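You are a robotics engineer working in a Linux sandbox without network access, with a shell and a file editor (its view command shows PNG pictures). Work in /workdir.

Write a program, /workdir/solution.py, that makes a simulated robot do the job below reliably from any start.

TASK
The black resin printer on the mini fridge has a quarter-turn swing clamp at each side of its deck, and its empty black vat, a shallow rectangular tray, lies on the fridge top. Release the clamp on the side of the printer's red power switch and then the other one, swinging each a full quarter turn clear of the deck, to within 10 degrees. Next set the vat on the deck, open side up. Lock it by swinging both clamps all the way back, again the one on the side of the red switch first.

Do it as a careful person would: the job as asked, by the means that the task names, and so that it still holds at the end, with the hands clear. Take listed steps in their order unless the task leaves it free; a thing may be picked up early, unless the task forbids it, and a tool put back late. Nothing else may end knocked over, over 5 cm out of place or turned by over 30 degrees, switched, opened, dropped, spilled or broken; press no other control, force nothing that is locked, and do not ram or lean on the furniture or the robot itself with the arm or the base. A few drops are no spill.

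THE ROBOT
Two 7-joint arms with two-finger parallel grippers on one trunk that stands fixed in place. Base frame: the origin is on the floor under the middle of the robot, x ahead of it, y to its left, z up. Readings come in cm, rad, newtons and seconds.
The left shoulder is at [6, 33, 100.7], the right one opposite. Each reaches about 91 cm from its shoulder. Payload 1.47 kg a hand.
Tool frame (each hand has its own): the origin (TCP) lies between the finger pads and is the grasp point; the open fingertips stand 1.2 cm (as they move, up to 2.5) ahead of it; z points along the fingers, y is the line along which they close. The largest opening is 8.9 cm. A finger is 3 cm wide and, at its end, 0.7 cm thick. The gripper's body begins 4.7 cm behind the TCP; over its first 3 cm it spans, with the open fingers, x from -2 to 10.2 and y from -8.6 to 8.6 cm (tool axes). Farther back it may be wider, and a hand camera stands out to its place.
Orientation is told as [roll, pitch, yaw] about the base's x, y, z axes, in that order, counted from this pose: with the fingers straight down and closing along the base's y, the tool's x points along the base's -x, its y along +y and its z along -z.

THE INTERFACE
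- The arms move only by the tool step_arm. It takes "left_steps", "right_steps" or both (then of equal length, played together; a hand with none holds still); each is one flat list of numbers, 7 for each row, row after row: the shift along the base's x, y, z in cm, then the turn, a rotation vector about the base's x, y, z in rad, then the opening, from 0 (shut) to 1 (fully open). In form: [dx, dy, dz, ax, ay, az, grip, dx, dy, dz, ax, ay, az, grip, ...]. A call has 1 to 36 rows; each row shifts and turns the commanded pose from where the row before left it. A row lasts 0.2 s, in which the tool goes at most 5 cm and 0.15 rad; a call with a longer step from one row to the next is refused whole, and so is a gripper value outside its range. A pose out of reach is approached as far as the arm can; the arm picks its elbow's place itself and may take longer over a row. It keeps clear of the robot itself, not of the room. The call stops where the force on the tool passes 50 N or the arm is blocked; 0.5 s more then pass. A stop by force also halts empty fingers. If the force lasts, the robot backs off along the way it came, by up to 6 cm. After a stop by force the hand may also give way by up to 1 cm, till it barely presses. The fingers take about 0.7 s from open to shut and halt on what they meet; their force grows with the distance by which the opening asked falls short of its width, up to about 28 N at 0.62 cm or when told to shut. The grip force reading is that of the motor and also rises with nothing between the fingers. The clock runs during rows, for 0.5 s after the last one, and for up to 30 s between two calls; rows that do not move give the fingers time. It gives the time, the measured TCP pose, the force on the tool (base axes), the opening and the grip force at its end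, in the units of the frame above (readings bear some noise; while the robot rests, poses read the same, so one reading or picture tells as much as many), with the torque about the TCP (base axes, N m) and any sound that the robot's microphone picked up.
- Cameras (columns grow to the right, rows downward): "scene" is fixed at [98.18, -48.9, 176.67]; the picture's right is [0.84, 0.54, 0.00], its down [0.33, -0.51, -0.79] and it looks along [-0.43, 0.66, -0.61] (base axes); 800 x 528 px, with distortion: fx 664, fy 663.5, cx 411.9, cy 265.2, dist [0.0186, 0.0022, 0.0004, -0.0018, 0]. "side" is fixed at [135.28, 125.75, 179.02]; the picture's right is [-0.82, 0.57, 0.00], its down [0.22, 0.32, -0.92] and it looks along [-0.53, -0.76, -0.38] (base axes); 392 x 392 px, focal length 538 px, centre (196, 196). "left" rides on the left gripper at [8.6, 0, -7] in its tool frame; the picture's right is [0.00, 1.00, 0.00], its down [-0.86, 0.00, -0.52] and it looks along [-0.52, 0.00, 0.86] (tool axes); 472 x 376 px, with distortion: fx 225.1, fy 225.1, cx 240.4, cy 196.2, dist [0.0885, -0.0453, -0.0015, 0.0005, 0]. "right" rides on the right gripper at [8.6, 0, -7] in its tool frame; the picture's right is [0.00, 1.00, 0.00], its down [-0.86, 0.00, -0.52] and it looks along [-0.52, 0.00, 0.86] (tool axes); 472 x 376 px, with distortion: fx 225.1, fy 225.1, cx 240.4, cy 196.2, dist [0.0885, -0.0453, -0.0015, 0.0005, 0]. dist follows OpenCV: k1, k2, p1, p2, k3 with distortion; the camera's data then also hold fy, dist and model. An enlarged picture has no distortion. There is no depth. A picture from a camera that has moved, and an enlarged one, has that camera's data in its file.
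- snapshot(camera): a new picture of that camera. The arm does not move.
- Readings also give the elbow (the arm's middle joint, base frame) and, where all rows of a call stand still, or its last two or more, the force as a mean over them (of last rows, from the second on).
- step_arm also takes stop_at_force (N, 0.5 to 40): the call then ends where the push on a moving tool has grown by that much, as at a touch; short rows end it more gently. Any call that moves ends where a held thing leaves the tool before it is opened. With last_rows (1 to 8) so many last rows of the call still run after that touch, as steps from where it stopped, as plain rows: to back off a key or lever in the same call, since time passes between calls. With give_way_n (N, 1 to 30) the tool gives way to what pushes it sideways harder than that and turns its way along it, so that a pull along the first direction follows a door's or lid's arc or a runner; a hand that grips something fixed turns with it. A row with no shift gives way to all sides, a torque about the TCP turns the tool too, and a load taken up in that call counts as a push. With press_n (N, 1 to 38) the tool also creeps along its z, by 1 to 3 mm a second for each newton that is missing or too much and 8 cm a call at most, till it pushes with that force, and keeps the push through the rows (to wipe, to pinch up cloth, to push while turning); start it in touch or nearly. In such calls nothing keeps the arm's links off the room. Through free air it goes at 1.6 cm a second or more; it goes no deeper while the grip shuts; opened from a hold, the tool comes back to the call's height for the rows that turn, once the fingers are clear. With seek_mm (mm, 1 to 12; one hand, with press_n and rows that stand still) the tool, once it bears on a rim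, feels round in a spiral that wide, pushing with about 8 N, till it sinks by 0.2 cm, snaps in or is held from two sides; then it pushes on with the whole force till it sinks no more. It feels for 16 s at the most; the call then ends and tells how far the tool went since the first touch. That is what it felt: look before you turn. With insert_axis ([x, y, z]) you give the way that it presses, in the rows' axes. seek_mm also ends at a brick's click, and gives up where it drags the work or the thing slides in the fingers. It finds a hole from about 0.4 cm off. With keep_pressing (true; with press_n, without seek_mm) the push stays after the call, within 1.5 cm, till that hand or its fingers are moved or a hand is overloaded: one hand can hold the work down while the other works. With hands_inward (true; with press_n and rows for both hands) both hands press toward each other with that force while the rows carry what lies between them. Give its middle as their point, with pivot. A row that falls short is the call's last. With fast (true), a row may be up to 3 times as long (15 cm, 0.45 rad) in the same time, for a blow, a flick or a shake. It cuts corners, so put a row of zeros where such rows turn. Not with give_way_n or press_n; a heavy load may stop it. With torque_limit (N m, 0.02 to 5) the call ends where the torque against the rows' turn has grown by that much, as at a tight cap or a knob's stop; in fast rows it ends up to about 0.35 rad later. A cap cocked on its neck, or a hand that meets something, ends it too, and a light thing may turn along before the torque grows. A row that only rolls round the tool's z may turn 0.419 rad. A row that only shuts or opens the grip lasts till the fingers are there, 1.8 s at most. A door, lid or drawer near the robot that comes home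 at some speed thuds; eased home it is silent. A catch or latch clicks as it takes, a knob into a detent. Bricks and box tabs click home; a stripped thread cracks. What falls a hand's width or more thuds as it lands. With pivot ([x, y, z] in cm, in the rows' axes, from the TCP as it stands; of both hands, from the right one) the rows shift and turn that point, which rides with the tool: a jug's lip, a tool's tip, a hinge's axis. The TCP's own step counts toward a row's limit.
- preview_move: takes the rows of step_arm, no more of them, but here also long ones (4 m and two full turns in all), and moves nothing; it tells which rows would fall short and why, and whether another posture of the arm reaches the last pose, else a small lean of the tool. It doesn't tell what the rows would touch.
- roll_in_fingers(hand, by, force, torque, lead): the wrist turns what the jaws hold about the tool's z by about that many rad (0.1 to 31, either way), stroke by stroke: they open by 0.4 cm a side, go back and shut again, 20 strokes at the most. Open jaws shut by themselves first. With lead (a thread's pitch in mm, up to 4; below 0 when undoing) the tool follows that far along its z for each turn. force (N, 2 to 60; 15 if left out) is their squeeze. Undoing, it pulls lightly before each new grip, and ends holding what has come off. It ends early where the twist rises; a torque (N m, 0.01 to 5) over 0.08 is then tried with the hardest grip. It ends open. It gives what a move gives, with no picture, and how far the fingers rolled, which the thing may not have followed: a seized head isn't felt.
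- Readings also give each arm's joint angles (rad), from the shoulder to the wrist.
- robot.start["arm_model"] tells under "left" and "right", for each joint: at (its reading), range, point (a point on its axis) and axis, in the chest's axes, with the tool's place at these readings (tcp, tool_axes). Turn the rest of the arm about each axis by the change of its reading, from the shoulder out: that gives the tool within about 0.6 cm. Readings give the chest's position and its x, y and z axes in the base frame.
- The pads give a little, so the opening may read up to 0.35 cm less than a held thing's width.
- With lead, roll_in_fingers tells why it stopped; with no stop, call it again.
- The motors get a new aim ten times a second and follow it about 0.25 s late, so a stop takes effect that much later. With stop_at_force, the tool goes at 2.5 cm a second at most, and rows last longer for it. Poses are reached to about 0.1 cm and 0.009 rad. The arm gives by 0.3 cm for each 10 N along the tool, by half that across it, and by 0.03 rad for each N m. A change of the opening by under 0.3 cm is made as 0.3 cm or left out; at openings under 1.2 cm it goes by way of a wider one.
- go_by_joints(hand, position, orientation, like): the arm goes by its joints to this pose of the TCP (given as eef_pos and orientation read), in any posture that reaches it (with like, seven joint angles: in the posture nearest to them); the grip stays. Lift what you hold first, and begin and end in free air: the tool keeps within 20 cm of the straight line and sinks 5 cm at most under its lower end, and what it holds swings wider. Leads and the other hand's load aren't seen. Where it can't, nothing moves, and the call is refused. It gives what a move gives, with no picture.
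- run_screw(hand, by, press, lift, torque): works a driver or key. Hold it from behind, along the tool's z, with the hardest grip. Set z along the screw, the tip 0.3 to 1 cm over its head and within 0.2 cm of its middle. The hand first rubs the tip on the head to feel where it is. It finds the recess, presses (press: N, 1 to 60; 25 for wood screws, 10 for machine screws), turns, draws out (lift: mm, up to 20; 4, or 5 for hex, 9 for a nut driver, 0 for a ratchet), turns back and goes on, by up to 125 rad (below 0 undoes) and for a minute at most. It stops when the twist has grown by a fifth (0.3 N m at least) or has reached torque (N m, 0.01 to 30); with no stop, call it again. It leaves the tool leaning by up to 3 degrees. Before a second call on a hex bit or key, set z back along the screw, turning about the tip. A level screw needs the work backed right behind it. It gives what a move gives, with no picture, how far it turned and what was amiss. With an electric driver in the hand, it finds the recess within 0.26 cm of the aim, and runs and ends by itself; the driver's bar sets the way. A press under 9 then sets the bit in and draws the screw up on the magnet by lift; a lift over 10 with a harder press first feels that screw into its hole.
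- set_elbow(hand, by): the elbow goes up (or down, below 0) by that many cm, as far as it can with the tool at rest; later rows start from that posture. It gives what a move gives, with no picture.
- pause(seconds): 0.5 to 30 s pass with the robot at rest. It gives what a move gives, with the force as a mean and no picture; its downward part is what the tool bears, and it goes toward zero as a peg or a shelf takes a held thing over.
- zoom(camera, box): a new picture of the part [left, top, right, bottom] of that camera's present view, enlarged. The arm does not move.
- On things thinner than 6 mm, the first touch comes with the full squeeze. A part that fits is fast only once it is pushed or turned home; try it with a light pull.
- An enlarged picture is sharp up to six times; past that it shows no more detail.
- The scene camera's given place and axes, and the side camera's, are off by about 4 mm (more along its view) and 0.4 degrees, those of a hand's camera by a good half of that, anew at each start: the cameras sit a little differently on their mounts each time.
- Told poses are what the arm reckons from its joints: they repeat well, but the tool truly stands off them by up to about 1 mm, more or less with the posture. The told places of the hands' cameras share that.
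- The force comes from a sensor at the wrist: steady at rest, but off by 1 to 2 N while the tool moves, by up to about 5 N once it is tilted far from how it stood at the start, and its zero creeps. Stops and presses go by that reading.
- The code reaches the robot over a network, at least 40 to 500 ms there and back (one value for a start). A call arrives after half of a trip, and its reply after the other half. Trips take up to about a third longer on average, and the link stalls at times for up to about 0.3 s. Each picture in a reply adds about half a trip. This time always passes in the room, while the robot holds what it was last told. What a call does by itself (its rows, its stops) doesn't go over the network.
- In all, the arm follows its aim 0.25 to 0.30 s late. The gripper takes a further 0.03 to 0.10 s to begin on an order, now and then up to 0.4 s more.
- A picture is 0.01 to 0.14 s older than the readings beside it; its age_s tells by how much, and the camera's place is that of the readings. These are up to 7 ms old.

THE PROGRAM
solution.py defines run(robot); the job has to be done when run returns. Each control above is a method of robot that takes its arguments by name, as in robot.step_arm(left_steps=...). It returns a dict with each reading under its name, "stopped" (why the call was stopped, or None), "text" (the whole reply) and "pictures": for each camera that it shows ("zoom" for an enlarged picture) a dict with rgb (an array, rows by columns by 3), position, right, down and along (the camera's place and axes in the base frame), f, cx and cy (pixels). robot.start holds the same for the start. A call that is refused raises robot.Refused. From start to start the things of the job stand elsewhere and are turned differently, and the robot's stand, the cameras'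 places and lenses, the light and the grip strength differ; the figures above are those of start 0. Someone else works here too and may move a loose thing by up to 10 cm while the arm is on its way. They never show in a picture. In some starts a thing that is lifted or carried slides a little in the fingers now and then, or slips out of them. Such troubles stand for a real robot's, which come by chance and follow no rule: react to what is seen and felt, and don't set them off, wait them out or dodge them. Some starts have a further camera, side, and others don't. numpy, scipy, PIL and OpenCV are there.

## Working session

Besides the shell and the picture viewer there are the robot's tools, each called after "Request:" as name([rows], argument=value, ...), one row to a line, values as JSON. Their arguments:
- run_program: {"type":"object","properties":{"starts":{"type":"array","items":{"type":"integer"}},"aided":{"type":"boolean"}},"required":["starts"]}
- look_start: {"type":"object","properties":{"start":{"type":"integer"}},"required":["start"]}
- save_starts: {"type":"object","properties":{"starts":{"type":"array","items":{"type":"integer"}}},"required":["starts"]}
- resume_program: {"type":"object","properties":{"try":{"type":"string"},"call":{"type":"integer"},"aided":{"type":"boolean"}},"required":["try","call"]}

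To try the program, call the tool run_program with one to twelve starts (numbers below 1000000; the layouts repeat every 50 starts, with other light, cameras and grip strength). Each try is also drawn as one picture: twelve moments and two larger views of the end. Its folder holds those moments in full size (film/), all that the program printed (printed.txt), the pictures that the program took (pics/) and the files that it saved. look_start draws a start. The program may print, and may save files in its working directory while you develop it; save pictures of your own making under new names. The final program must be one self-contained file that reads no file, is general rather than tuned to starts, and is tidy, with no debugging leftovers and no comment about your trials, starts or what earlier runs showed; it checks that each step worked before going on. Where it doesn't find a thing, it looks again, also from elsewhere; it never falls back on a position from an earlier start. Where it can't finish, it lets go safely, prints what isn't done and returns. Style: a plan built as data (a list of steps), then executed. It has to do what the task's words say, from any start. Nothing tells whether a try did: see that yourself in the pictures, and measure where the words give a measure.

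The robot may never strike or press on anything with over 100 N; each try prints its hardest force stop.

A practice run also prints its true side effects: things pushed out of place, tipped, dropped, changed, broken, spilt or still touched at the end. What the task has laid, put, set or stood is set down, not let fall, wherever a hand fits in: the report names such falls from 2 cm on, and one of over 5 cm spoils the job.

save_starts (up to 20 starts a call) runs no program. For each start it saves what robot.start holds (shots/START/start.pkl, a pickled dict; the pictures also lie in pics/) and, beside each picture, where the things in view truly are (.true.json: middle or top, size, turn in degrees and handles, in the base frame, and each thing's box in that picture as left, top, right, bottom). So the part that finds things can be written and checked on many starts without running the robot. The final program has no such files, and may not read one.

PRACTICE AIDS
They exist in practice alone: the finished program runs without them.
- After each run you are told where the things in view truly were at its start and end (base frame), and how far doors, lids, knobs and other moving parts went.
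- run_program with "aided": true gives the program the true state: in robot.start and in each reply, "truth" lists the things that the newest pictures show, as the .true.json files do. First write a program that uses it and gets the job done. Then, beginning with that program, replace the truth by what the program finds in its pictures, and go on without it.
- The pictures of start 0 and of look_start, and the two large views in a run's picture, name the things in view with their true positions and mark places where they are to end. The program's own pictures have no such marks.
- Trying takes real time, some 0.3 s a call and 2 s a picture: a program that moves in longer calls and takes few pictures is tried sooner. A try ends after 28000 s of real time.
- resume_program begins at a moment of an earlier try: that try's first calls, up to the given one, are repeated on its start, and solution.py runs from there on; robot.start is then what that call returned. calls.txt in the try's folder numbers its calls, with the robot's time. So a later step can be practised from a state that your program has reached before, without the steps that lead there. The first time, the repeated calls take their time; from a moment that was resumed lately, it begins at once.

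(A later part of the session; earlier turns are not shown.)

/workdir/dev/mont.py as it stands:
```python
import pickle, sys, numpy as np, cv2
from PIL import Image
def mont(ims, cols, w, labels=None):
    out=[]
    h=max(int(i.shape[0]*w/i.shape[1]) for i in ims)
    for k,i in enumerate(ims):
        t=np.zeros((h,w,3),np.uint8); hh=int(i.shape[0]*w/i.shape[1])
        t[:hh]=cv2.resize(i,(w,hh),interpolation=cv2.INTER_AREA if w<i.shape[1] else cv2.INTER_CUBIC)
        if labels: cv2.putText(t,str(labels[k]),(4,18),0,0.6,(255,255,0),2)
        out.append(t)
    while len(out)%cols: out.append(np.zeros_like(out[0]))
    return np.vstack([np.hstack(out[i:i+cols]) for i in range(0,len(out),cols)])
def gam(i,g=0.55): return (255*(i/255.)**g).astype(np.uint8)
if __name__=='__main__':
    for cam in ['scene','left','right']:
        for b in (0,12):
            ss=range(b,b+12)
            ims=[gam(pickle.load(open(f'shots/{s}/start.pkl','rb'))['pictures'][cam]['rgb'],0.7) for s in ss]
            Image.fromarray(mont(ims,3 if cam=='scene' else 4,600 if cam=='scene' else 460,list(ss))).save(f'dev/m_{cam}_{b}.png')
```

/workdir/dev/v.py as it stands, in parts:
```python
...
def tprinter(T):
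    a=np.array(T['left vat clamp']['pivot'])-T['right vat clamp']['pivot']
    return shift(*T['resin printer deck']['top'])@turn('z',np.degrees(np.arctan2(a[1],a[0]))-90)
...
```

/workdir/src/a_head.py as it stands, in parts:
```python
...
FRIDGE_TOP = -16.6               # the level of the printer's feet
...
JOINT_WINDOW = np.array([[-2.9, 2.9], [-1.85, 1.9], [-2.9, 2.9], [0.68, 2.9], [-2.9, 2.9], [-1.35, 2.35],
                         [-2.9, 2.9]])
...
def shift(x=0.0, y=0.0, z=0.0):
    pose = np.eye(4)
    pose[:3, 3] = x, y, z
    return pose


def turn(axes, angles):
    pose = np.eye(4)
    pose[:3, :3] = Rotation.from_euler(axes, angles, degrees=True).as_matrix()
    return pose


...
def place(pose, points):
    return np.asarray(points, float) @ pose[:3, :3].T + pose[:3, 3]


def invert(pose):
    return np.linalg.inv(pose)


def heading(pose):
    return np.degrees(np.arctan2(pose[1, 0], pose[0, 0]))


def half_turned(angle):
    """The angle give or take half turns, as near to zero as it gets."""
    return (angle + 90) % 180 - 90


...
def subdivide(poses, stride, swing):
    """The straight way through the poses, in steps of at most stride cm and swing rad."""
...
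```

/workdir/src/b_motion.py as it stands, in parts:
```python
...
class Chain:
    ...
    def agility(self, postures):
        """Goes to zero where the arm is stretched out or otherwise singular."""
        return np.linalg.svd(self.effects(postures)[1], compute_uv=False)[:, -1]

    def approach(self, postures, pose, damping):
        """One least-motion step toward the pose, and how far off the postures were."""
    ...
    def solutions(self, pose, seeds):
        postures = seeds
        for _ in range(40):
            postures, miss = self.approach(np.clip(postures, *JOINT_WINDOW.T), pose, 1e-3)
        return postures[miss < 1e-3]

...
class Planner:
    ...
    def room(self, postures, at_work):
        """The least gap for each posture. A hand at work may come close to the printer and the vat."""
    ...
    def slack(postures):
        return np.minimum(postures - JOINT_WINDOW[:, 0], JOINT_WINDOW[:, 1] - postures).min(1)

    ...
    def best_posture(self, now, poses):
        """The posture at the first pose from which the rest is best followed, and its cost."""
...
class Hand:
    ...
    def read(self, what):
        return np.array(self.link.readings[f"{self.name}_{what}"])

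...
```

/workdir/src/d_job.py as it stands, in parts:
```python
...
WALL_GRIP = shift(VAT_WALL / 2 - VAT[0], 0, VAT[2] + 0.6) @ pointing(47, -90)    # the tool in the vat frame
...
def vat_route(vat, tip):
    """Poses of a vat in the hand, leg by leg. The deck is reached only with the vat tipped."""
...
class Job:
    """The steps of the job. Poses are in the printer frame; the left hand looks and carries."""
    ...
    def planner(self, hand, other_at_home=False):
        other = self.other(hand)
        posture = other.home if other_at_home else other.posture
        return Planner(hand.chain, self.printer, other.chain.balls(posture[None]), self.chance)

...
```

Request:
run_program(starts=[6,8,9,10,12,13,14,15], aided=true)

```text
start 6: the program ran to its end; ended at 388 s after 192 calls; force stops 0; side effects: none; picture: runs/023_start6/film.png
truly, at the start (base frame, cm): left vat clamp middle [63.5, 13.1, 110.8], turned to 0.0 degrees (shut 0.0, open 90.0); right vat clamp middle [65.0, -5.6, 110.8], turned to 0.0 degrees (shut 0.0, open 90.0); resin vat middle [44.5, 4.8, 91.5], turned -85.0 degrees; resin printer deck top [64.2, 3.8, 106.6], turned -85.0 degrees; spider figure middle [47.7, -37.7, 116.2], turned -86.0 degrees; tree figure middle [58.5, -34.8, 118.6], turned -69.0 degrees; wolf figure middle [49.0, -54.6, 116.7], turned -99.0 degrees; tower figure middle [59.1, -43.3, 118.4], turned -74.0 degrees; wolf figure middle [59.0, -28.8, 140.7], turned -115.0 degrees; spider figure middle [58.9, -40.8, 140.2], turned -75.0 degrees; golem figure middle [47.7, -37.7, 94.0], turned -85.0 degrees; tower figure middle [59.8, -51.8, 118.4], turned -102.0 degrees; dragon figure middle [48.3, -46.1, 94.5], turned -86.0 degrees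; resin printer plate knob middle [64.4, 3.8, 131.6], turned to 0.0 degrees (shut 0.0, open 120.0); spider figure middle [58.5, -34.8, 93.8], turned -77.0 degrees; dragon figure middle [49.0, -54.6, 94.5], turned -86.0 degrees
truly, at the end (base frame, cm): left vat clamp middle [63.5, 13.1, 110.8], turned to 0.0 degrees (shut 0.0, open 90.0); right vat clamp middle [65.0, -5.6, 110.8], turned to 0.0 degrees (shut 0.0, open 90.0); resin vat middle [64.3, 3.7, 108.1], turned -86.0 degrees; resin printer deck top [64.2, 3.8, 106.6], turned -85.0 degrees; resin printer print key middle [55.4, -2.0, 101.0], slid to -0.0 (shut 0.0, open 0.3); spider figure middle [47.7, -37.7, 116.2], turned -86.0 degrees; resin printer home key middle [55.4, -2.0, 97.5], slid to -0.0 (shut 0.0, open 0.3); resin printer tank clean key middle [55.4, -2.0, 94.0], slid to -0.0 (shut 0.0, open 0.3); resin printer build plate middle [66.0, 3.9, 126.9], slid to 0.24 (shut 0.0, open 17.6); tree figure middle [58.5, -34.8, 118.6], turned -69.0 degrees; resin printer plate knob middle [64.4, 3.8, 131.4], turned to 0.0 degrees (shut 0.0, open 120.0); resin printer middle [66.4, 3.9, 111.2], turned -85.0 degrees; wolf figure middle [49.0, -54.6, 116.7], turned -99.0 degrees; resin printer power switch middle [54.4, 9.0, 94.1], turned to -12.0 degrees (shut -12.0, open 12.0); tower figure middle [59.1, -43.3, 118.4], turned -74.0 degrees; wolf figure middle [59.0, -28.8, 140.7], turned -115.0 degrees
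truly, parts that move: left vat clamp turns from 0 (shut) to 90 (open) degrees: 0 at the start, 0 to 90 on the way, 0 at the end; right vat clamp turns from 0 (shut) to 90 (open) degrees: 0 at the start, 0 to 90 on the way, 0 at the end; resin printer plate knob turns from 0 (shut) to 120 (open) degrees: 0 at the start, 0 to 0 on the way, 0 at the end; resin printer build plate slides from 0 (shut) to 176 (open) mm: 0.9 at the start, 0.9 to 2.4 on the way, 2.4 at the end; resin printer print key slides from 0 (shut) to 3 (open) mm: -0 at the start, -0 to -0 on the way, -0 at the end; resin printer power switch turns from -12 (shut) to 12 (open) degrees: -12 at the start, -12 to -12 on the way, -12 at the end; resin printer home key slides from 0 (shut) to 3 (open) mm: -0 at the start, -0 to -0 on the way, -0 at the end; resin printer tank clean key slides from 0 (shut) to 3 (open) mm: -0 at the start, -0 to -0 on the way, -0 at the end
P 0.05,0.12 cam 0.1,0.1,-0.3 
S1 ('l', 5, 62) w2.39 90 w1.35 feel True 90 
S-1 ('l', -32, 7) w2.37 76 90 w1.35 feel True 90 
fridge -19.6,2.6 1 c0.32 e 0.1,0.1,0 take True tip4 c0.42 <0,0,0 c0.38 h1.4> <0,0,0 c0.32 h1.4> <0,0,0 c0.30 h1.4> <0,0,0 c0.45 h1.4> bring True [the forc] <0,0,0 c0.42 h0.1> 
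deck -0.19,0.19,0.02 y0.0 t0.2 c0.41 e 0.1,0,0 
S1 ('l', 62, 5) 35 C 0 w2.39 home 0 
S-1 ('l', 7, -32) 58 24 4 w2.39 C home 0

start 8: the program ran to its end; ended at 326 s after 184 calls; force stops 0; side effects: none; picture: runs/023_start8/film.png
truly, at the start (base frame, cm): left vat clamp middle [61.8, 12.8, 110.8], turned to 0.0 degrees (shut 0.0, open 90.0); right vat clamp middle [63.8, -5.9, 110.8], turned to 0.0 degrees (shut 0.0, open 90.0); resin vat middle [45.2, 0.5, 91.5], turned -79.0 degrees; resin printer deck top [62.8, 3.5, 106.6], turned -84.0 degrees; spider figure middle [47.3, -38.4, 116.2], turned -84.0 degrees; tree figure middle [58.1, -35.3, 118.6], turned -68.0 degrees; wolf figure middle [49.1, -55.3, 116.7], turned -98.0 degrees; tower figure middle [59.0, -43.7, 118.4], turned -72.0 degrees; wolf figure middle [58.4, -29.2, 140.7], turned -114.0 degrees; spider figure middle [58.7, -41.2, 140.2], turned -74.0 degrees; golem figure middle [47.3, -38.4, 94.0], turned -84.0 degrees; tower figure middle [59.9, -52.2, 118.4], turned -101.0 degrees; robot figure middle [50.0, -63.8, 117.0], turned -79.0 degrees; dragon figure middle [48.2, -46.9, 94.5], turned -84.0 degrees; spider figure middle [58.1, -35.3, 93.8], turned -75.0 degrees; dragon figure middle [49.1, -55.3, 94.5], turned -84.0 degrees
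truly, at the end (base frame, cm): left vat clamp middle [61.8, 12.8, 110.8], turned to 0.0 degrees (shut 0.0, open 90.0); right vat clamp middle [63.8, -5.9, 110.8], turned to 0.0 degrees (shut 0.0, open 90.0); resin vat middle [62.9, 3.4, 108.1], turned -84.0 degrees; resin printer deck top [62.8, 3.5, 106.6], turned -84.0 degrees; resin printer print key middle [54.1, -2.5, 101.0], slid to -0.0 (shut 0.0, open 0.3); spider figure middle [47.3, -38.4, 116.2], turned -84.0 degrees; resin printer home key middle [54.1, -2.5, 97.5], slid to -0.0 (shut 0.0, open 0.3); resin printer tank clean key middle [54.1, -2.5, 94.0], slid to -0.0 (shut 0.0, open 0.3); resin printer build plate middle [64.6, 3.6, 127.0], slid to 0.22 (shut 0.0, open 17.6); tree figure middle [58.1, -35.3, 118.6], turned -68.0 degrees; resin printer plate knob middle [63.0, 3.5, 131.4], turned to 0.0 degrees (shut 0.0, open 120.0); resin printer middle [65.0, 3.7, 111.2], turned -84.0 degrees; resin printer power switch middle [52.9, 8.4, 94.1], turned to -12.0 degrees (shut -12.0, open 12.0); wolf figure middle [49.1, -55.3, 116.7], turned -98.0 degrees; tower figure middle [59.0, -43.7, 118.4], turned -72.0 degrees; wolf figure middle [58.4, -29.2, 140.7], turned -114.0 degrees
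truly, parts that move: left vat clamp turns from 0 (shut) to 90 (open) degrees: 0 at the start, 0 to 90 on the way, 0 at the end; right vat clamp turns from 0 (shut) to 90 (open) degrees: 0 at the start, 0 to 90 on the way, 0 at the end; resin printer plate knob turns from 0 (shut) to 120 (open) degrees: 0 at the start, 0 to 0 on the way, 0 at the end; resin printer build plate slides from 0 (shut) to 176 (open) mm: 0.9 at the start, 0.9 to 2.2 on the way, 2.2 at the end; resin printer print key slides from 0 (shut) to 3 (open) mm: -0 at the start, -0 to -0 on the way, -0 at the end; resin printer power switch turns from -12 (shut) to 12 (open) degrees: -12 at the start, -12 to -12 on the way, -12 at the end; resin printer home key slides from 0 (shut) to 3 (open) mm: -0 at the start, -0 to -0 on the way, -0 at the end; resin printer tank clean key slides from 0 (shut) to 3 (open) mm: -0 at the start, -0 to -0 on the way, -0 at the end
P 0.01,0.06 cam -0.2,0.1,-0.1 
S1 ('l', 5, 62) w2.41 90 w1.36 feel True 90 
S-1 ('l', -32, 7) w2.35 78 90 w1.36 feel True 90 
fridge -17.8,-1 5 c0.50 e 0,0,0 take True tip4 c0.44 <0,0,0 c0.35 h1.4> <0,0,0 c0.42 h1.4> <0,0,0 c0.39 h1.4> <0,0,0 c0.46 h1.4> bring True [the forc] <0,0,0 c0.39 h0.0> 
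deck -0.12,0,0.07 y-0.0 t0.7 c0.41 e 0,-0.1,-0.1 
S1 ('l', 62, 5) 35 8 w2.41 C home 0 
S-1 ('l', 7, -32) 59 24 C 0 w2.41 home 0

start 9: the program ran to its end; ended at 356 s after 177 calls; force stops 0; side effects: none; picture: runs/023_start9/film.png
truly, at the start (base frame, cm): left vat clamp middle [76.4, 4.3, 110.8], turned to 0.0 degrees (shut 0.0, open 90.0); right vat clamp middle [77.1, -14.5, 110.8], turned to 0.0 degrees (shut 0.0, open 90.0); resin vat middle [58.9, -11.5, 91.5], turned -93.0 degrees; resin printer deck top [76.8, -5.1, 106.6], turned -88.0 degrees; spider figure middle [58.5, -45.8, 116.2], turned -88.0 degrees; wolf figure middle [59.2, -62.8, 116.7], turned -102.0 degrees; golem figure middle [58.5, -45.8, 94.0], turned -88.0 degrees; wolf figure middle [70.2, -37.4, 140.7], turned -118.0 degrees; spider figure middle [69.7, -49.4, 140.2], turned -78.0 degrees; dragon figure middle [58.9, -54.3, 94.5], turned -88.0 degrees
truly, at the end (base frame, cm): left vat clamp middle [76.4, 4.3, 110.8], turned to 0.0 degrees (shut 0.0, open 90.0); right vat clamp middle [77.1, -14.5, 110.8], turned to 0.0 degrees (shut 0.0, open 90.0); resin vat middle [76.9, -5.2, 108.1], turned -88.0 degrees; resin printer deck top [76.8, -5.1, 106.6], turned -88.0 degrees; resin printer print key middle [67.7, -10.4, 101.0], slid to -0.0 (shut 0.0, open 0.3); resin printer home key middle [67.7, -10.4, 97.5], slid to -0.0 (shut 0.0, open 0.3); resin printer tank clean key middle [67.7, -10.4, 94.0], slid to -0.0 (shut 0.0, open 0.3); resin printer build plate middle [78.5, -5.0, 126.9], slid to 0.27 (shut 0.0, open 17.6); resin printer plate knob middle [77.0, -5.1, 131.4], turned to 0.0 degrees (shut 0.0, open 120.0); resin printer middle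 [79.0, -5.0, 111.2], turned -88.0 degrees; resin printer power switch middle [67.2, 0.6, 94.1], turned to -12.0 degrees (shut -12.0, open 12.0); spider figure middle [58.5, -45.8, 116.2], turned -88.0 degrees; wolf figure middle [70.2, -37.4, 140.7], turned -118.0 degrees; spider figure middle [69.5, -43.4, 93.8], turned -79.0 degrees; golem figure middle [58.5, -45.8, 94.0], turned -88.0 degrees; wolf figure middle [59.2, -62.8, 116.7], turned -102.0 degrees
truly, parts that move: left vat clamp turns from 0 (shut) to 90 (open) degrees: 0 at the start, 0 to 90 on the way, 0 at the end; right vat clamp turns from 0 (shut) to 90 (open) degrees: 0 at the start, 0 to 90 on the way, 0 at the end; resin printer power switch turns from -12 (shut) to 12 (open) degrees: -12 at the start, -12 to -12 on the way, -12 at the end; resin printer print key slides from 0 (shut) to 3 (open) mm: -0 at the start, -0 to -0 on the way, -0 at the end; resin printer home key slides from 0 (shut) to 3 (open) mm: -0 at the start, -0 to -0 on the way, -0 at the end; resin printer build plate slides from 0 (shut) to 176 (open) mm: 0.9 at the start, 0.9 to 2.7 on the way, 2.7 at the end; resin printer tank clean key slides from 0 (shut) to 3 (open) mm: -0 at the start, -0 to -0 on the way, -0 at the end; resin printer plate knob turns from 0 (shut) to 120 (open) degrees: 0 at the start, 0 to 0 on the way, 0 at the end
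P -0.02,-0.06 cam -0.2,0.1,0.1 
S1 ('l', 5, 62) w2.41 90 w1.36 feel True 90 
S-1 ('l', -32, -3) w2.35 57 86 90 w1.33 feel True 90 
fridge -18.1,-5.7 -5 c0.38 e 0,-0.1,0 take True tip8 c0.51 <0,0,0 c0.34 h1.4> <0,0,0 c0.39 h1.4> <0,0,0 c0.38 h1.4> <0,0,0 c0.42 h1.4> bring True [the forc] <0,0,0 c0.40 h-0.0> 
deck -0.16,0.09,-0.03 y0.1 t0.0 c0.43 e -0.1,0,0 
S1 ('l', 62, 5) 34 10 w2.41 C home 0 
S-1 ('l', -3, -32) 60 32 13 5 w2.44 C home 0

start 10: the program ran to its end; ended at 303 s after 168 calls; force stops 0; side effects: none; picture: runs/023_start10/film.png
truly, at the start (base frame, cm): left vat clamp middle [71.6, 8.0, 110.8], turned to 0.0 degrees (shut 0.0, open 90.0); right vat clamp middle [72.8, -10.7, 110.8], turned to 0.0 degrees (shut 0.0, open 90.0); resin vat middle [53.6, 0.9, 91.5], turned -74.0 degrees; resin printer deck top [72.2, -1.3, 106.6], turned -87.0 degrees; spider figure middle [54.8, -42.5, 116.2], turned -87.0 degrees; wolf figure middle [55.8, -59.4, 116.7], turned -101.0 degrees; wolf figure middle [66.3, -33.8, 140.7], turned -117.0 degrees; golem figure middle [54.8, -42.5, 94.0], turned -87.0 degrees; spider figure middle [66.0, -45.8, 140.2], turned -77.0 degrees; dragon figure middle [55.3, -50.9, 94.5], turned -87.0 degrees; spider figure middle [65.7, -39.8, 93.8], turned -78.0 degrees
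truly, at the end (base frame, cm): left vat clamp middle [71.6, 8.0, 110.8], turned to 0.0 degrees (shut 0.0, open 90.0); right vat clamp middle [72.8, -10.7, 110.8], turned to 0.0 degrees (shut 0.0, open 90.0); resin vat middle [72.3, -1.4, 108.1], turned -87.0 degrees; resin printer deck top [72.2, -1.4, 106.6], turned -87.0 degrees; resin printer print key middle [63.2, -6.9, 101.0], slid to -0.0 (shut 0.0, open 0.3); spider figure middle [54.8, -42.5, 116.2], turned -87.0 degrees; resin printer build plate middle [74.0, -1.2, 127.0], slid to 0.22 (shut 0.0, open 17.6); resin printer plate knob middle [72.4, -1.3, 131.4], turned to 0.0 degrees (shut 0.0, open 120.0); resin printer middle [74.4, -1.2, 111.2], turned -87.0 degrees; wolf figure middle [66.3, -33.8, 140.7], turned -117.0 degrees; spider figure middle [65.7, -39.8, 93.8], turned -78.0 degrees; golem figure middle [54.8, -42.5, 94.0], turned -87.0 degrees; wolf figure middle [55.8, -59.4, 116.7], turned -101.0 degrees; spider figure middle [66.0, -45.8, 140.2], turned -77.0 degrees; dragon figure middle [55.3, -50.9, 94.5], turned -87.0 degrees; wolf figure middle [66.2, -48.3, 94.6], turned -85.0 degrees
truly, parts that move: left vat clamp turns from 0 (shut) to 90 (open) degrees: 0 at the start, 0 to 90 on the way, 0 at the end; right vat clamp turns from 0 (shut) to 90 (open) degrees: 0 at the start, 0 to 90 on the way, 0 at the end; resin printer plate knob turns from 0 (shut) to 120 (open) degrees: 0 at the start, 0 to 0 on the way, 0 at the end; resin printer build plate slides from 0 (shut) to 176 (open) mm: 0.9 at the start, 0.9 to 2.2 on the way, 2.2 at the end; resin printer power switch turns from -12 (shut) to 12 (open) degrees: -12 at the start, -12 to -12 on the way, -12 at the end; resin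 printer print key slides from 0 (shut) to 3 (open) mm: -0 at the start, -0 to -0 on the way, -0 at the end; resin printer home key slides from 0 (shut) to 3 (open) mm: -0 at the start, -0 to -0 on the way, -0 at the end; resin printer tank clean key slides from 0 (shut) to 3 (open) mm: -0 at the start, -0 to -0 on the way, -0 at the end
P 0.03,0.02 cam 0,0.1,-0.1 
S1 ('l', 5, 62) w2.42 90 w1.36 feel True 90 
S-1 ('l', -32, 7) w2.38 77 90 w1.36 feel True 90 
fridge -18.5,3.5 13 c0.46 e 0,-0.2,0 take True tip4 c0.46 <0,0,0 c0.35 h1.4> <0,0,0 c0.41 h1.4> <0,0,0 c0.41 h1.4> <0,0,0 c0.44 h1.4> bring True [the forc] <0,0,0 c0.42 h0.1> 
deck -0.13,0.06,0.04 y0.0 t1.1 c0.40 e 0.1,-0.1,0 
S1 ('l', 62, 5) 37 C 0 w2.42 home 0 
S-1 ('l', 7, -32) 58 23 C 0 w2.42 home 0

start 12: the program ran to its end; ended at 368 s after 199 calls; force stops 0; side effects: none; picture: runs/023_start12/film.png
truly, at the start (base frame, cm): left vat clamp middle [67.2, 21.4, 110.8], turned to 0.0 degrees (shut 0.0, open 90.0); right vat clamp middle [69.2, 2.7, 110.8], turned to 0.0 degrees (shut 0.0, open 90.0); resin vat middle [50.1, 3.1, 91.5], turned -104.0 degrees; resin printer deck top [68.2, 12.0, 106.6], turned -84.0 degrees; spider figure middle [52.7, -29.9, 116.2], turned -84.0 degrees; wolf figure middle [53.6, -38.3, 116.7], turned -58.0 degrees; wolf figure middle [54.5, -46.8, 116.7], turned -98.0 degrees; tree figure middle [63.4, -26.7, 118.6], turned -68.0 degrees; tower figure middle [64.3, -35.2, 118.4], turned -72.0 degrees; tower figure middle [65.2, -43.6, 118.4], turned -101.0 degrees; golem figure middle [52.7, -29.9, 94.0], turned -84.0 degrees; spider figure middle [64.1, -32.7, 140.2], turned -74.0 degrees; dragon figure middle [53.6, -38.3, 94.5],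 turned -84.0 degrees; wolf figure middle [63.8, -20.6, 140.7], turned -114.0 degrees; mushroom figure middle [66.1, -52.1, 117.5], turned -85.0 degrees; dragon figure middle [54.5, -46.8, 94.5], turned -84.0 degrees
truly, at the end (base frame, cm): left vat clamp middle [67.2, 21.4, 110.8], turned to 0.0 degrees (shut 0.0, open 90.0); right vat clamp middle [69.1, 2.7, 110.8], turned to 0.0 degrees (shut 0.0, open 90.0); resin vat middle [68.3, 11.9, 108.1], turned -84.0 degrees; resin printer deck top [68.2, 12.0, 106.6], turned -84.0 degrees; resin printer print key middle [59.4, 6.1, 101.0], slid to -0.0 (shut 0.0, open 0.3); resin printer home key middle [59.4, 6.1, 97.5], slid to -0.0 (shut 0.0, open 0.3); spider figure middle [52.7, -29.9, 116.2], turned -84.0 degrees; wolf figure middle [53.6, -38.3, 116.7], turned -58.0 degrees; resin printer tank clean key middle [59.4, 6.1, 94.0], slid to -0.0 (shut 0.0, open 0.3); resin printer build plate middle [69.9, 12.2, 127.0], slid to 0.22 (shut 0.0, open 17.6); resin printer plate knob middle [68.4, 12.0, 131.4], turned to 0.0 degrees (shut 0.0, open 120.0); wolf figure middle [54.5, -46.8, 116.7], turned -98.0 degrees; resin printer middle [70.3, 12.3, 111.2], turned -84.0 degrees; tree figure middle [63.4, -26.7, 118.6], turned -68.0 degrees; resin printer power switch middle [58.2, 17.0, 94.1], turned to -12.0 degrees (shut -12.0, open 12.0); tower figure middle [64.3, -35.2, 118.4], turned -72.0 degrees
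truly, parts that move: left vat clamp turns from 0 (shut) to 90 (open) degrees: 0 at the start, 0 to 90 on the way, 0 at the end; right vat clamp turns from 0 (shut) to 90 (open) degrees: 0 at the start, 0 to 90 on the way, 0 at the end; resin printer plate knob turns from 0 (shut) to 120 (open) degrees: 0 at the start, 0 to 0 on the way, 0 at the end; resin printer build plate slides from 0 (shut) to 176 (open) mm: 0.9 at the start, 0.9 to 2.2 on the way, 2.2 at the end; resin printer print key slides from 0 (shut) to 3 (open) mm: -0 at the start, -0 to -0 on the way, -0 at the end; resin printer power switch turns from -12 (shut) to 12 (open) degrees: -12 at the start, -12 to -12 on the way, -12 at the end; resin printer home key slides from 0 (shut) to 3 (open) mm: -0 at the start, -0 to -0 on the way, -0 at the end; resin printer tank clean key slides from 0 (shut) to 3 (open) mm: -0 at the start, -0 to -0 on the way, -0 at the end
P -0.01,-0.12 cam -0.1,0,0.2 
S1 ('l', 5, 62) w2.41 90 w1.36 feel True 90 
S-1 ('l', -32, 7) 7N 11N 74 90 w1.36 feel True 89 
fridge -19,-7 -20 c0.43 e 0,0,0 take True tip4 c0.57 <0,0,0 c0.37 h1.4> <0,0,0 c0.43 h1.4> <0,0,0 c0.43 h1.4> <0,0,0 c0.38 h1.4> bring True [the forc] <0,0,0 c0.44 h-0.2> 
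deck -0.14,-0.05,-0.06 y-0.2 t0.5 c0.51 e 0,-0.1,0.1 
S1 ('l', 62, 5) 37 10 w2.41 home 2 w2.41 C home 0 
S-1 ('l', 7, -32) 59 24 2 w2.41 C home 0

start 13: the program ran to its end; ended at 319 s after 185 calls; force stops 0; side effects: none; picture: runs/023_start13/film.png
truly, at the start (base frame, cm): left vat clamp middle [68.0, 14.8, 110.8], turned to 0.0 degrees (shut 0.0, open 90.0); right vat clamp middle [69.1, -4.0, 110.8], turned to 0.0 degrees (shut 0.0, open 90.0); resin vat middle [46.9, 11.3, 91.5], turned 93.0 degrees; resin printer deck top [68.5, 5.4, 106.6], turned -87.0 degrees; spider figure middle [51.0, -35.6, 116.2], turned -87.0 degrees; wolf figure middle [51.5, -44.1, 116.7], turned -61.0 degrees; wolf figure middle [52.0, -52.6, 116.7], turned -101.0 degrees; tree figure middle [61.9, -33.0, 118.6], turned -71.0 degrees; tower figure middle [62.4, -41.5, 118.4], turned -75.0 degrees; golem figure middle [51.0, -35.6, 94.0], turned -87.0 degrees; spider figure middle [62.2, -39.0, 140.2], turned -77.0 degrees; robot figure middle [52.4, -61.1, 117.0], turned -82.0 degrees; tower figure middle [62.8, -50.0, 118.4], turned -104.0 degrees; wolf figure middle [62.5, -27.0, 140.7], turned -117.0 degrees; dragon figure middle [51.5, -44.1, 94.5], turned -87.0 degrees; dragon figure middle [52.0, -52.6, 94.5], turned -87.0 degrees
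truly, at the end (base frame, cm): left vat clamp middle [68.0, 14.8, 110.8], turned to 0.0 degrees (shut 0.0, open 90.0); right vat clamp middle [69.0, -4.0, 110.8], turned to 0.0 degrees (shut 0.0, open 90.0); resin vat middle [68.6, 5.4, 108.1], turned 93.0 degrees; resin printer deck top [68.5, 5.4, 106.6], turned -87.0 degrees; resin printer print key middle [59.5, -0.1, 101.0], slid to -0.0 (shut 0.0, open 0.3); spider figure middle [51.0, -35.6, 116.2], turned -87.0 degrees; resin printer home key middle [59.5, -0.1, 97.5], slid to -0.0 (shut 0.0, open 0.3); wolf figure middle [51.5, -44.1, 116.7], turned -61.0 degrees; resin printer tank clean key middle [59.5, -0.1, 94.0], slid to -0.0 (shut 0.0, open 0.3); resin printer build plate middle [70.3, 5.5, 127.0], slid to 0.23 (shut 0.0, open 17.6); resin printer plate knob middle [68.7, 5.4, 131.4], turned to 0.0 degrees (shut 0.0, open 120.0); resin printer middle [70.7, 5.6, 111.2], turned -87.0 degrees; tree figure middle [61.9, -33.0, 118.6], turned -71.0 degrees; resin printer power switch middle [58.8, 10.9, 94.1], turned to -12.0 degrees (shut -12.0, open 12.0); wolf figure middle [52.0, -52.6, 116.7], turned -101.0 degrees; tower figure middle [62.4, -41.5, 118.4], turned -75.0 degrees
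truly, parts that move: left vat clamp turns from 0 (shut) to 90 (open) degrees: 0 at the start, 0 to 90 on the way, 0 at the end; right vat clamp turns from 0 (shut) to 90 (open) degrees: 0 at the start, 0 to 90 on the way, 0 at the end; resin printer plate knob turns from 0 (shut) to 120 (open) degrees: 0 at the start, 0 to 0 on the way, 0 at the end; resin printer build plate slides from 0 (shut) to 176 (open) mm: 0.9 at the start, 0.9 to 2.3 on the way, 2.3 at the end; resin printer print key slides from 0 (shut) to 3 (open) mm: -0 at the start, -0 to -0 on the way, -0 at the end; resin printer power switch turns from -12 (shut) to 12 (open) degrees: -12 at the start, -12 to -12 on the way, -12 at the end; resin printer home key slides from 0 (shut) to 3 (open) mm: -0 at the start, -0 to -0 on the way, -0 at the end; resin printer tank clean key slides from 0 (shut) to 3 (open) mm: -0 at the start, -0 to -0 on the way, -0 at the end
P -0.02,-0.09 cam 0.1,0,-0.4 
S1 ('l', 5, 62) w2.40 90 w1.36 feel True 90 
S-1 ('l', -32, 7) 13N 74 90 w1.36 feel True 89 
fridge -21.5,7.1 -0 c0.43 e 0.3,0,0 take True tip4 c0.48 <0,0,0 c0.37 h1.4> <0,0,0 c0.42 h1.4> <0,0,0 c0.43 h1.4> <0,0,0 c0.44 h1.4> bring True [the forc] <0,0,0 c0.46 h0.0> 
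deck -0.2,0.01,-0.02 y-0.6 t0.3 c0.45 e 0.2,0,0 
S1 ('l', 62, 5) 37 4 w2.40 C home 0 
S-1 ('l', 7, -32) 58 24 11 w2.40 C home 0

start 14: the program ran to its end; ended at 370 s after 204 calls; force stops 0; side effects: none; picture: runs/023_start14/film.png
truly, at the start (base frame, cm): left vat clamp middle [62.9, 22.3, 110.8], turned to 0.0 degrees (shut 0.0, open 90.0); right vat clamp middle [65.1, 3.6, 110.8], turned to 0.0 degrees (shut 0.0, open 90.0); resin vat middle [45.9, 5.3, 91.5], turned -63.0 degrees; resin printer deck top [64.0, 13.0, 106.6], turned -83.0 degrees; spider figure middle [49.0, -29.1, 116.2], turned -84.0 degrees; wolf figure middle [50.0, -37.5, 116.7], turned -57.0 degrees; wolf figure middle [51.0, -46.0, 116.7], turned -97.0 degrees; tree figure middle [59.7, -25.8, 118.6], turned -67.0 degrees; tower figure middle [60.7, -34.2, 118.4], turned -72.0 degrees; tower figure middle [61.7, -42.7, 118.4], turned -100.0 degrees; spider figure middle [60.4, -31.8, 140.2], turned -73.0 degrees; golem figure middle [49.0, -29.1, 94.0], turned -83.0 degrees; dragon figure middle [50.0, -37.5, 94.5], turned -84.0 degrees; wolf figure middle [60.0, -19.7, 140.7], turned -113.0 degrees; mushroom figure middle [62.7, -51.1, 117.5], turned -85.0 degrees; robot figure middle [53.0, -62.8, 117.0], turned -57.0 degrees
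truly, at the end (base frame, cm): left vat clamp middle [62.9, 22.3, 110.8], turned to 0.0 degrees (shut 0.0, open 90.0); right vat clamp middle [65.1, 3.6, 110.8], turned to 0.0 degrees (shut 0.0, open 90.0); resin vat middle [64.1, 12.9, 108.1], turned -83.0 degrees; resin printer deck top [64.0, 13.0, 106.6], turned -83.0 degrees; resin printer print key middle [55.3, 6.9, 101.0], slid to -0.0 (shut 0.0, open 0.3); spider figure middle [49.0, -29.1, 116.2], turned -84.0 degrees; wolf figure middle [50.0, -37.5, 116.7], turned -57.0 degrees; resin printer home key middle [55.3, 6.9, 97.5], slid to -0.0 (shut 0.0, open 0.3); resin printer tank clean key middle [55.3, 6.9, 94.0], slid to -0.0 (shut 0.0, open 0.3); wolf figure middle [51.0, -46.0, 116.7], turned -97.0 degrees; resin printer build plate middle [65.7, 13.2, 126.9], slid to 0.23 (shut 0.0, open 17.6); resin printer plate knob middle [64.2, 13.0, 131.4], turned to 0.0 degrees (shut 0.0, open 120.0); resin printer middle [66.2, 13.2, 111.2], turned -83.0 degrees; tree figure middle [59.7, -25.8, 118.6], turned -67.0 degrees; resin printer power switch middle [54.0, 17.8, 94.1], turned to -12.0 degrees (shut -12.0, open 12.0); tower figure middle [60.7, -34.2, 118.4], turned -72.0 degrees
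truly, parts that move: left vat clamp turns from 0 (shut) to 90 (open) degrees: 0 at the start, 0 to 90 on the way, 0 at the end; right vat clamp turns from 0 (shut) to 90 (open) degrees: 0 at the start, 0 to 90 on the way, 0 at the end; resin printer plate knob turns from 0 (shut) to 120 (open) degrees: 0 at the start, 0 to 0 on the way, 0 at the end; resin printer build plate slides from 0 (shut) to 176 (open) mm: 0.9 at the start, 0.9 to 2.3 on the way, 2.3 at the end; resin printer print key slides from 0 (shut) to 3 (open) mm: -0 at the start, -0 to -0 on the way, -0 at the end; resin printer power switch turns from -12 (shut) to 12 (open) degrees: -12 at the start, -12 to -12 on the way, -12 at the end; resin printer home key slides from 0 (shut) to 3 (open) mm: -0 at the start, -0 to -0 on the way, -0 at the end; resin printer tank clean key slides from 0 (shut) to 3 (open) mm: -0 at the start, -0 to -0 on the way, -0 at the end
P -0.01,0.01 cam -0.1,0.1,-0.2 
S1 ('l', 5, 62) w2.40 90 w1.36 feel True 90 
S-1 ('l', -32, 7) w2.36 78 90 w1.36 feel True 90 
fridge -18.9,-5.3 20 c0.43 e 0,0,0 take True tip4 c0.47 <0,0,0 c0.41 h1.4> <0,0,0 c0.43 h1.4> <0,0,0 c0.44 h1.4> <0,0,0 c0.53 h1.4> bring True [the forc] <0,0,0 c0.49 h0.0> 
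deck -0.14,-0.06,-0.05 y-0.1 t0.4 c0.52 e 0,0,0 
S1 ('l', 62, 5) 36 8 w2.40 C home 0 
S-1 ('l', 7, -32) 59 24 8 w2.40 C home 0

start 15: the program ran to its end; ended at 310 s after 177 calls; force stops 0; side effects: none; picture: runs/023_start15/film.png
truly, at the start (base frame, cm): left vat clamp middle [64.8, 19.6, 110.8], turned to 0.0 degrees (shut 0.0, open 90.0); right vat clamp middle [66.9, 0.9, 110.8], turned to 0.0 degrees (shut 0.0, open 90.0); resin vat middle [47.7, 4.7, 91.5], turned 90.0 degrees; resin printer deck top [65.9, 10.2, 106.6], turned -84.0 degrees; spider figure middle [50.6, -31.7, 116.2], turned -84.0 degrees; wolf figure middle [51.5, -40.1, 116.7], turned -58.0 degrees; wolf figure middle [52.4, -48.6, 116.7], turned -98.0 degrees; tree figure middle [61.3, -28.5, 118.6], turned -67.0 degrees; tower figure middle [62.2, -37.0, 118.4], turned -72.0 degrees; robot figure middle [53.4, -57.1, 117.0], turned -79.0 degrees; tower figure middle [63.1, -45.4, 118.4], turned -101.0 degrees; spider figure middle [61.9, -34.5, 140.2], turned -74.0 degrees; golem figure middle [50.6, -31.7, 94.0], turned -84.0 degrees; wolf figure middle [61.6, -22.4, 140.7], turned -114.0 degrees; dragon figure middle [51.5, -40.2, 94.5], turned -84.0 degrees; mushroom figure middle [64.1, -53.9, 117.5], turned -85.0 degrees
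truly, at the end (base frame, cm): left vat clamp middle [64.8, 19.6, 110.8], turned to 0.0 degrees (shut 0.0, open 90.0); right vat clamp middle [66.9, 0.9, 110.8], turned to 0.0 degrees (shut 0.0, open 90.0); resin vat middle [66.0, 10.2, 108.1], turned 96.0 degrees; resin printer deck top [65.9, 10.2, 106.6], turned -84.0 degrees; resin printer print key middle [57.2, 4.2, 101.0], slid to -0.0 (shut 0.0, open 0.3); spider figure middle [50.6, -31.7, 116.2], turned -84.0 degrees; resin printer home key middle [57.2, 4.2, 97.5], slid to -0.0 (shut 0.0, open 0.3); wolf figure middle [51.5, -40.1, 116.7], turned -58.0 degrees; resin printer tank clean key middle [57.2, 4.2, 94.0], slid to -0.0 (shut 0.0, open 0.3); resin printer build plate middle [67.6, 10.4, 127.0], slid to 0.22 (shut 0.0, open 17.6); wolf figure middle [52.4, -48.6, 116.7], turned -98.0 degrees; resin printer plate knob middle [66.1, 10.2, 131.4], turned to 0.0 degrees (shut 0.0, open 120.0); resin printer middle [68.0, 10.5, 111.2], turned -84.0 degrees; tree figure middle [61.3, -28.5, 118.6], turned -67.0 degrees; resin printer power switch middle [55.9, 15.2, 94.1], turned to -12.0 degrees (shut -12.0, open 12.0); tower figure middle [62.2, -37.0, 118.4], turned -72.0 degrees
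truly, parts that move: left vat clamp turns from 0 (shut) to 90 (open) degrees: 0 at the start, 0 to 90 on the way, 0 at the end; right vat clamp turns from 0 (shut) to 90 (open) degrees: 0 at the start, 0 to 90 on the way, 0 at the end; resin printer plate knob turns from 0 (shut) to 120 (open) degrees: 0 at the start, 0 to 0 on the way, 0 at the end; resin printer build plate slides from 0 (shut) to 176 (open) mm: 0.9 at the start, 0.9 to 2.2 on the way, 2.2 at the end; resin printer print key slides from 0 (shut) to 3 (open) mm: -0 at the start, -0 to -0 on the way, -0 at the end; resin printer power switch turns from -12 (shut) to 12 (open) degrees: -12 at the start, -12 to -12 on the way, -12 at the end; resin printer home key slides from 0 (shut) to 3 (open) mm: -0 at the start, -0 to -0 on the way, -0 at the end; resin printer tank clean key slides from 0 (shut) to 3 (open) mm: -0 at the start, -0 to -0 on the way, -0 at the end
P 0.01,-0.13 cam -0.1,0,-0.6 
S1 ('l', 5, 62) w2.39 90 w1.36 feel True 90 
S-1 ('l', -32, 7) w2.37 77 90 w1.36 feel True 90 
fridge -18.8,-3.4 -6 c0.34 e 0.1,-0.1,0 take True tip4 c0.40 <0,0,0 c0.50 h1.4> <0,0,0 c0.43 h1.4> <0,0,0 c0.46 h1.4> <0,0,0 c0.41 h1.4> bring True [the forc] <0,0,0 c0.46 h0.0> 
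deck -0.12,0.03,-0.13 y-0.2 t0.6 c0.48 e 0,-0.2,0.1 
S1 ('l', 62, 5) 38 C 0 w2.39 home 0 
S-1 ('l', 7, -32) 58 23 11 w2.39 C home 0
```

```bash
cd /workdir && ls shots | tr '\n' ' '; ls shots/0 shots/0/pics; cat > dev/u4.py <<'E'
exec(open('/workdir/dev/v.py').read())
exec(open('/workdir/src/d_job.py').read())
class R:
    Refused=Exception
    def __init__(s,st): s.start=st
def truth(n):
    T={}
    for f in glob.glob(f'/workdir/shots/{n}/pics/*.true.json'):
        j=json.load(open(f))
        for t in (j if isinstance(j,list) else j.get('things',[])): T[t['name']]=t
    return T
def job(n):
    j=Job(R(pickle.load(open(f'/workdir/shots/{n}/start.pkl','rb')))); j.printer=tprinter(truth(n)); return j
if __name__=='__main__':
  for n in map(int,sys.argv[1:]):
    j=job(n); pl=j.planner(j.hand,True); print(n,j.printer[:2,3],round(heading(j.printer)))
    for x,y in ((-19,-13),(-19,0),(-19,16),(-25,0)):
        out=[]
        for yaw in (-85,-60,-35,0,35,60,85):
            vat=shift(x,y,FRIDGE_TOP)@turn('z',yaw); best=np.inf
            for tip in (4,12):
                r=vat_route(vat,tip); c=pl.best_posture(j.hand.posture,[j.printer@p@WALL_GRIP for l in r.values() for p in l])[1]
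                best=min(best,c)
                if c<8.5: break
            out.append('%5.1f'%best)
        print('  ',(x,y),' '.join(out),flush=True)
E
export OMP_NUM_THREADS=1 OPENBLAS_NUM_THREADS=1; (python3 dev/u4.py 1 2 14 > /tmp/a.txt 2>&1 & python3 dev/u4.py 7 9 24 > /tmp/b.txt 2>&1; wait); cat /tmp/a.txt /tmp/b.txt
```

```text
0 1 10 11 12 13 14 15 16 17 18 19 2 20 21 22 23 24 25 26 27 28 29 3 4 5 6 7 8 9 shots/0:
pics
start.pkl

shots/0/pics:
000_left.json
000_left.png
000_left.true.json
000_right.json
000_right.png
000_right.true.json
000_scene.json
000_scene.png
000_scene.true.json
000_side.json
000_side.png
000_side.true.json
1 [66.4  0.6] 0
   (-19, -13)   inf   inf   inf   4.8   7.4   inf   inf
   (-19, 0)   inf   inf   inf   4.7   5.7   6.1   6.8
   (-19, 16)   6.9   4.6   4.6   4.7   7.6   8.3   7.1
   (-25, 0)   inf   inf   4.5   5.1   6.1   6.1   6.7
2 [78.1 -1.5] -1
   (-19, -13)   inf   inf   inf   7.1   8.1   inf   inf
   (-19, 0)   inf   inf   inf   7.1   7.9   9.2   9.3
   (-19, 16)   inf   inf   7.2   7.0   7.4   9.3   9.2
   (-25, 0)   inf   inf   7.1   7.2   8.7   9.3   9.4
14 [64. 13.] 7
   (-19, -13)   inf   inf   inf   4.7   7.0   inf   inf
   (-19, 0)   inf   inf   inf   5.3   7.4   8.1   7.8
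   (-19, 16)   7.1   5.3   4.5   5.5   9.2   inf   9.6
   (-25, 0)   inf   inf   4.4   7.2   9.3   8.6   8.4
7 [74.1 -6. ] 39
   (-19, -13)   inf   inf   inf   inf   inf   inf   inf
   (-19, 0)   inf   inf   inf   4.6   4.8   9.9   inf
   (-19, 16)   5.7   5.6   5.2   4.9   4.9   4.8   4.8
   (-25, 0)   inf   inf   5.1   4.7   4.8   inf   inf
9 [76.8 -5.1] 2
   (-19, -13)   inf   inf   inf   6.2   7.0   inf   inf
   (-19, 0)   inf   inf   inf   6.1   7.0   7.0   7.0
   (-19, 16)   inf   6.8   6.5   6.3   6.6   7.1   7.0
   (-25, 0)   inf   inf   6.3   6.2   7.0   7.1   7.0
24 [66.6  3.8] 42
   (-19, -13)   inf   inf   inf   inf   5.6   inf   inf
   (-19, 0)   inf   inf   inf   5.4   5.5   5.6   8.2
   (-19, 16)   6.6   6.8   7.6   5.9   5.8   5.9   5.7
   (-25, 0)   inf   inf   5.7   5.4   5.5   inf   inf
```

```bash
cd /workdir && cat > dev/u5.py <<'E'
__name__='x'
exec(open('/workdir/dev/u4.py').read())
if sys.argv[1]=='d':
    for n in range(30):
        T=truth(n); P=tprinter(T); V=T['resin vat']; c=place(invert(P),V['centre'])
        print('%d:(%.0f,%.0f,%.0f | %.1f,%.1f,%.0f)'%(n,*P[:2,3],heading(P),c[0],c[1],half_turned(V['yaw']+90-heading(P))),end=' ')
    sys.exit()
for n in map(int,sys.argv[1:]):
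    j=job(n); pl=j.planner(j.hand,True); print(n,j.printer[:2,3],round(heading(j.printer)))
    for x,y in ((-18,-9),(-18,-4),(-18,2),(-21,-9)):
        out=[]
        for yaw in (-30,-25,-20,-15,0,25):
            vat=shift(x,y,FRIDGE_TOP)@turn('z',yaw); best=np.inf
            for tip in (4,12):
                r=vat_route(vat,tip); c=pl.best_posture(j.hand.posture,[j.printer@p@WALL_GRIP for l in r.values() for p in l])[1]
                best=min(best,c)
                if c<8.5: break
            out.append('%5.1f'%best)
        print('  ',(x,y),' '.join(out),flush=True)
E
export OMP_NUM_THREADS=1 OPENBLAS_NUM_THREADS=1; python3 dev/u5.py d; (python3 dev/u5.py 1 2  > /tmp/a.txt 2>&1 & python3 dev/u5.py 7 24 > /tmp/b.txt 2>&1; wait); echo; cat /tmp/a.txt /tmp/b.txt
```

```text
0:(75,7,-1 | -18.4,5.3,16) 1:(66,1,0 | -19.8,-0.3,10) 2:(78,-2,-1 | -17.8,3.3,-12) 3:(64,2,2 | -16.7,2.7,1) 4:(75,4,1 | -17.0,0.7,-4) 5:(69,1,-2 | -20.0,-1.7,-6) 6:(64,4,4 | -19.6,2.5,1) 7:(74,-6,39 | -17.0,6.1,3) 8:(63,4,6 | -17.8,-1.2,5) 9:(77,-5,2 | -18.2,-5.6,-5) 10:(72,-1,4 | -18.4,3.4,12) 11:(66,6,42 | -17.7,-3.1,-7) 12:(68,12,6 | -19.0,-6.9,-20) 13:(68,5,3 | -21.2,7.1,-0) 14:(64,13,7 | -18.9,-5.6,20) 15:(66,10,6 | -18.7,-3.5,-6) 16:(69,2,-1 | -17.6,-1.2,-2) 17:(62,10,5 | -19.2,7.3,11) 18:(72,0,-5 | -17.3,0.9,3) 19:(63,5,-1 | -19.3,3.0,-10) 20:(65,10,4 | -19.4,6.1,-23) 21:(76,3,0 | -16.8,4.8,5) 22:(72,-0,41 | -19.1,-2.0,-12) 23:(71,5,1 | -17.8,7.3,-5) 24:(67,4,42 | -18.2,-2.2,2) 25:(67,4,3 | -19.6,-7.1,-4) 26:(76,-0,0 | -19.3,-2.5,-10) 27:(66,6,3 | -18.5,-4.8,-1) 28:(79,-1,2 | -19.7,-5.8,16) 29:(65,1,-4 | -19.9,7.7,3) 
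1 [66.4  0.6] 0
   (-18, -9)   inf   inf   4.6   4.6   4.7   5.8
   (-18, -4)   inf   4.7   4.5   4.6   4.7   5.5
   (-18, 2)   4.5   4.5   4.5   4.6   4.6   5.3
   (-21, -9)   4.5   4.5   4.6   4.6   4.8   5.7
2 [78.1 -1.5] -1
   (-18, -9)   inf   inf   7.1   7.1   7.1   7.6
   (-18, -4)   inf   7.3   7.0   7.0   7.1   7.5
   (-18, 2)   7.1   7.1   7.1   7.0   7.1   7.4
   (-21, -9)   7.1   7.0   7.0   7.0   7.1   7.7
7 [74.1 -6. ] 39
   (-18, -9)   inf   inf   5.2   5.1   5.1   8.9
   (-18, -4)   inf   5.3   5.0   4.9   4.7   4.8
   (-18, 2)   5.1   5.0   4.9   4.8   4.6   4.8
   (-21, -9)   5.3   5.2   5.1   5.0   4.9   9.1
24 [66.6  3.8] 42
   (-18, -9)   inf   inf   7.0   inf   inf   5.4
   (-18, -4)   inf   6.8   6.5   7.2   inf   5.4
   (-18, 2)   5.7   5.5   5.2   5.2   5.2   5.6
   (-21, -9)   6.8   6.8   inf   inf   5.3   5.4
```

```bash
cd /workdir && cat > dev/u6.py <<'E'
__name__='x'
exec(open('/workdir/dev/u4.py').read())
n,x,y,yaw=map(int,sys.argv[1:5])
j=job(n); pl=j.planner(j.hand,True)
vat=shift(x,y,FRIDGE_TOP)@turn('z',yaw); r=vat_route(vat,4); poses=[j.printer@p@WALL_GRIP for l in r.values() for p in l]
Q=pl.chain.solutions(poses[0],np.random.default_rng(0).uniform(*JOINT_WINDOW.T,(400,7))); Q=Q[pl.room(Q,False)>2.5]; print(len(Q))
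res=[]
for q in Q[:60]:
    q0=q; q=q[None]
    for k,pose in enumerate(subdivide(poses,3,0.08)):
        b=q
        for _ in range(3): q,miss=pl.chain.approach(q,pose,1e-4)
        st=(miss[0],np.abs(q-b).max(),pl.room(q,True)[0],pl.slack(q)[0],pl.chain.agility(q)[0])
        if st[0]>3e-3 or st[1]>0.4 or st[2]<2.5 or st[3]<0 or st[4]<0.1: break
    res.append((k,q0,q[0],np.array(st),(invert(j.printer)@pose)[:3,3]))
for x in sorted(res,key=lambda x:-x[0])[::5]: print(*x)
E
python3 dev/u6.py 24 -18 -6 0; python3 dev/u6.py 7 -19 -13 0
```

```text
171
21 [ 0.2   0.93  1.38  1.27  1.72 -0.94 -2.4 ] [-0.13  0.86  1.55  1.15  1.85 -1.08 -2.91] [ 0.    0.09  2.12 -0.01  0.17] [-6.06  0.    5.  ]
17 [-1.51 -0.43  2.26  1.84  0.98  0.3  -0.74] [-0.97 -0.13  1.62  2.    0.26  0.3  -0.43] [0.   0.09 6.2  0.9  0.09] [-15.36   0.     5.  ]
12 [ 1.52  0.38 -0.75  1.86  0.85  0.25 -0.65] [ 2.3   0.13 -1.5   2.07  0.03  0.24 -0.08] [0.   0.24 9.99 0.6  0.09] [-23.72   0.     2.15]
9 [ 0.74  0.27  0.07  1.92  0.03  0.13 -0.06] [ 0.67  0.13  0.15  2.19  0.08  0.   -0.1 ] [0.   0.08 7.5  0.71 0.08] [-23.3   0.   -6.4]
9 [ 0.86  0.27 -0.05  1.92  0.15  0.13 -0.15] [ 0.82  0.13  0.01  2.19  0.21  0.01 -0.21] [0.   0.08 7.5  0.71 0.09] [-23.3   0.   -6.4]
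9 [ 1.29  0.31 -0.48  1.89  0.59  0.18 -0.48] [ 1.35  0.15 -0.49  2.15  0.62  0.04 -0.54] [0.   0.11 7.5  0.75 0.09] [-23.3   0.   -6.4]
4 [ 1.23  0.69 -0.88  1.22 -2.16 -0.74  2.49] [ 1.13  0.65 -0.64  1.49 -2.01 -0.47  2.18] [0.   0.09 1.33 0.72 0.13] [-23.3  -6.  -13. ]
4 [-1.81 -0.32  2.61  1.88  0.63  0.19 -0.51] [-2.1  -0.44  3.    1.9   0.97 -0.02 -0.87] [ 0.    0.11  3.6  -0.1   0.11] [-23.3  -6.  -13. ]
3 [-1.87 -0.31  2.68  1.89  0.57  0.18 -0.47] [-2.08 -0.4   2.95  1.92  0.8   0.01 -0.71] [ 0.    0.09  5.6  -0.05  0.13] [-23.3  -6.  -11. ]
3 [-0.18  1.71  2.05  1.84 -2.14  1.44  0.68] [-0.24  1.82  1.93  1.9  -2.24  1.36  0.7 ] [0.   0.03 1.84 0.08 0.47] [-23.3  -6.  -11. ]
3 [-0.33  1.21  1.69  1.8  -1.76  0.98  0.84] [-0.33  1.27  1.58  1.85 -1.91  0.91  0.92] [0.   0.04 2.39 0.63 0.39] [-23.3  -6.  -11. ]
0 [-2.09 -0.28  2.9   1.91  0.35  0.15 -0.3 ] [-2.09 -0.28  2.9   1.91  0.35  0.15 -0.3 ] [ 0.    0.    7.5  -0.    0.17] [-23.3  -6.   -4. ]
0
```

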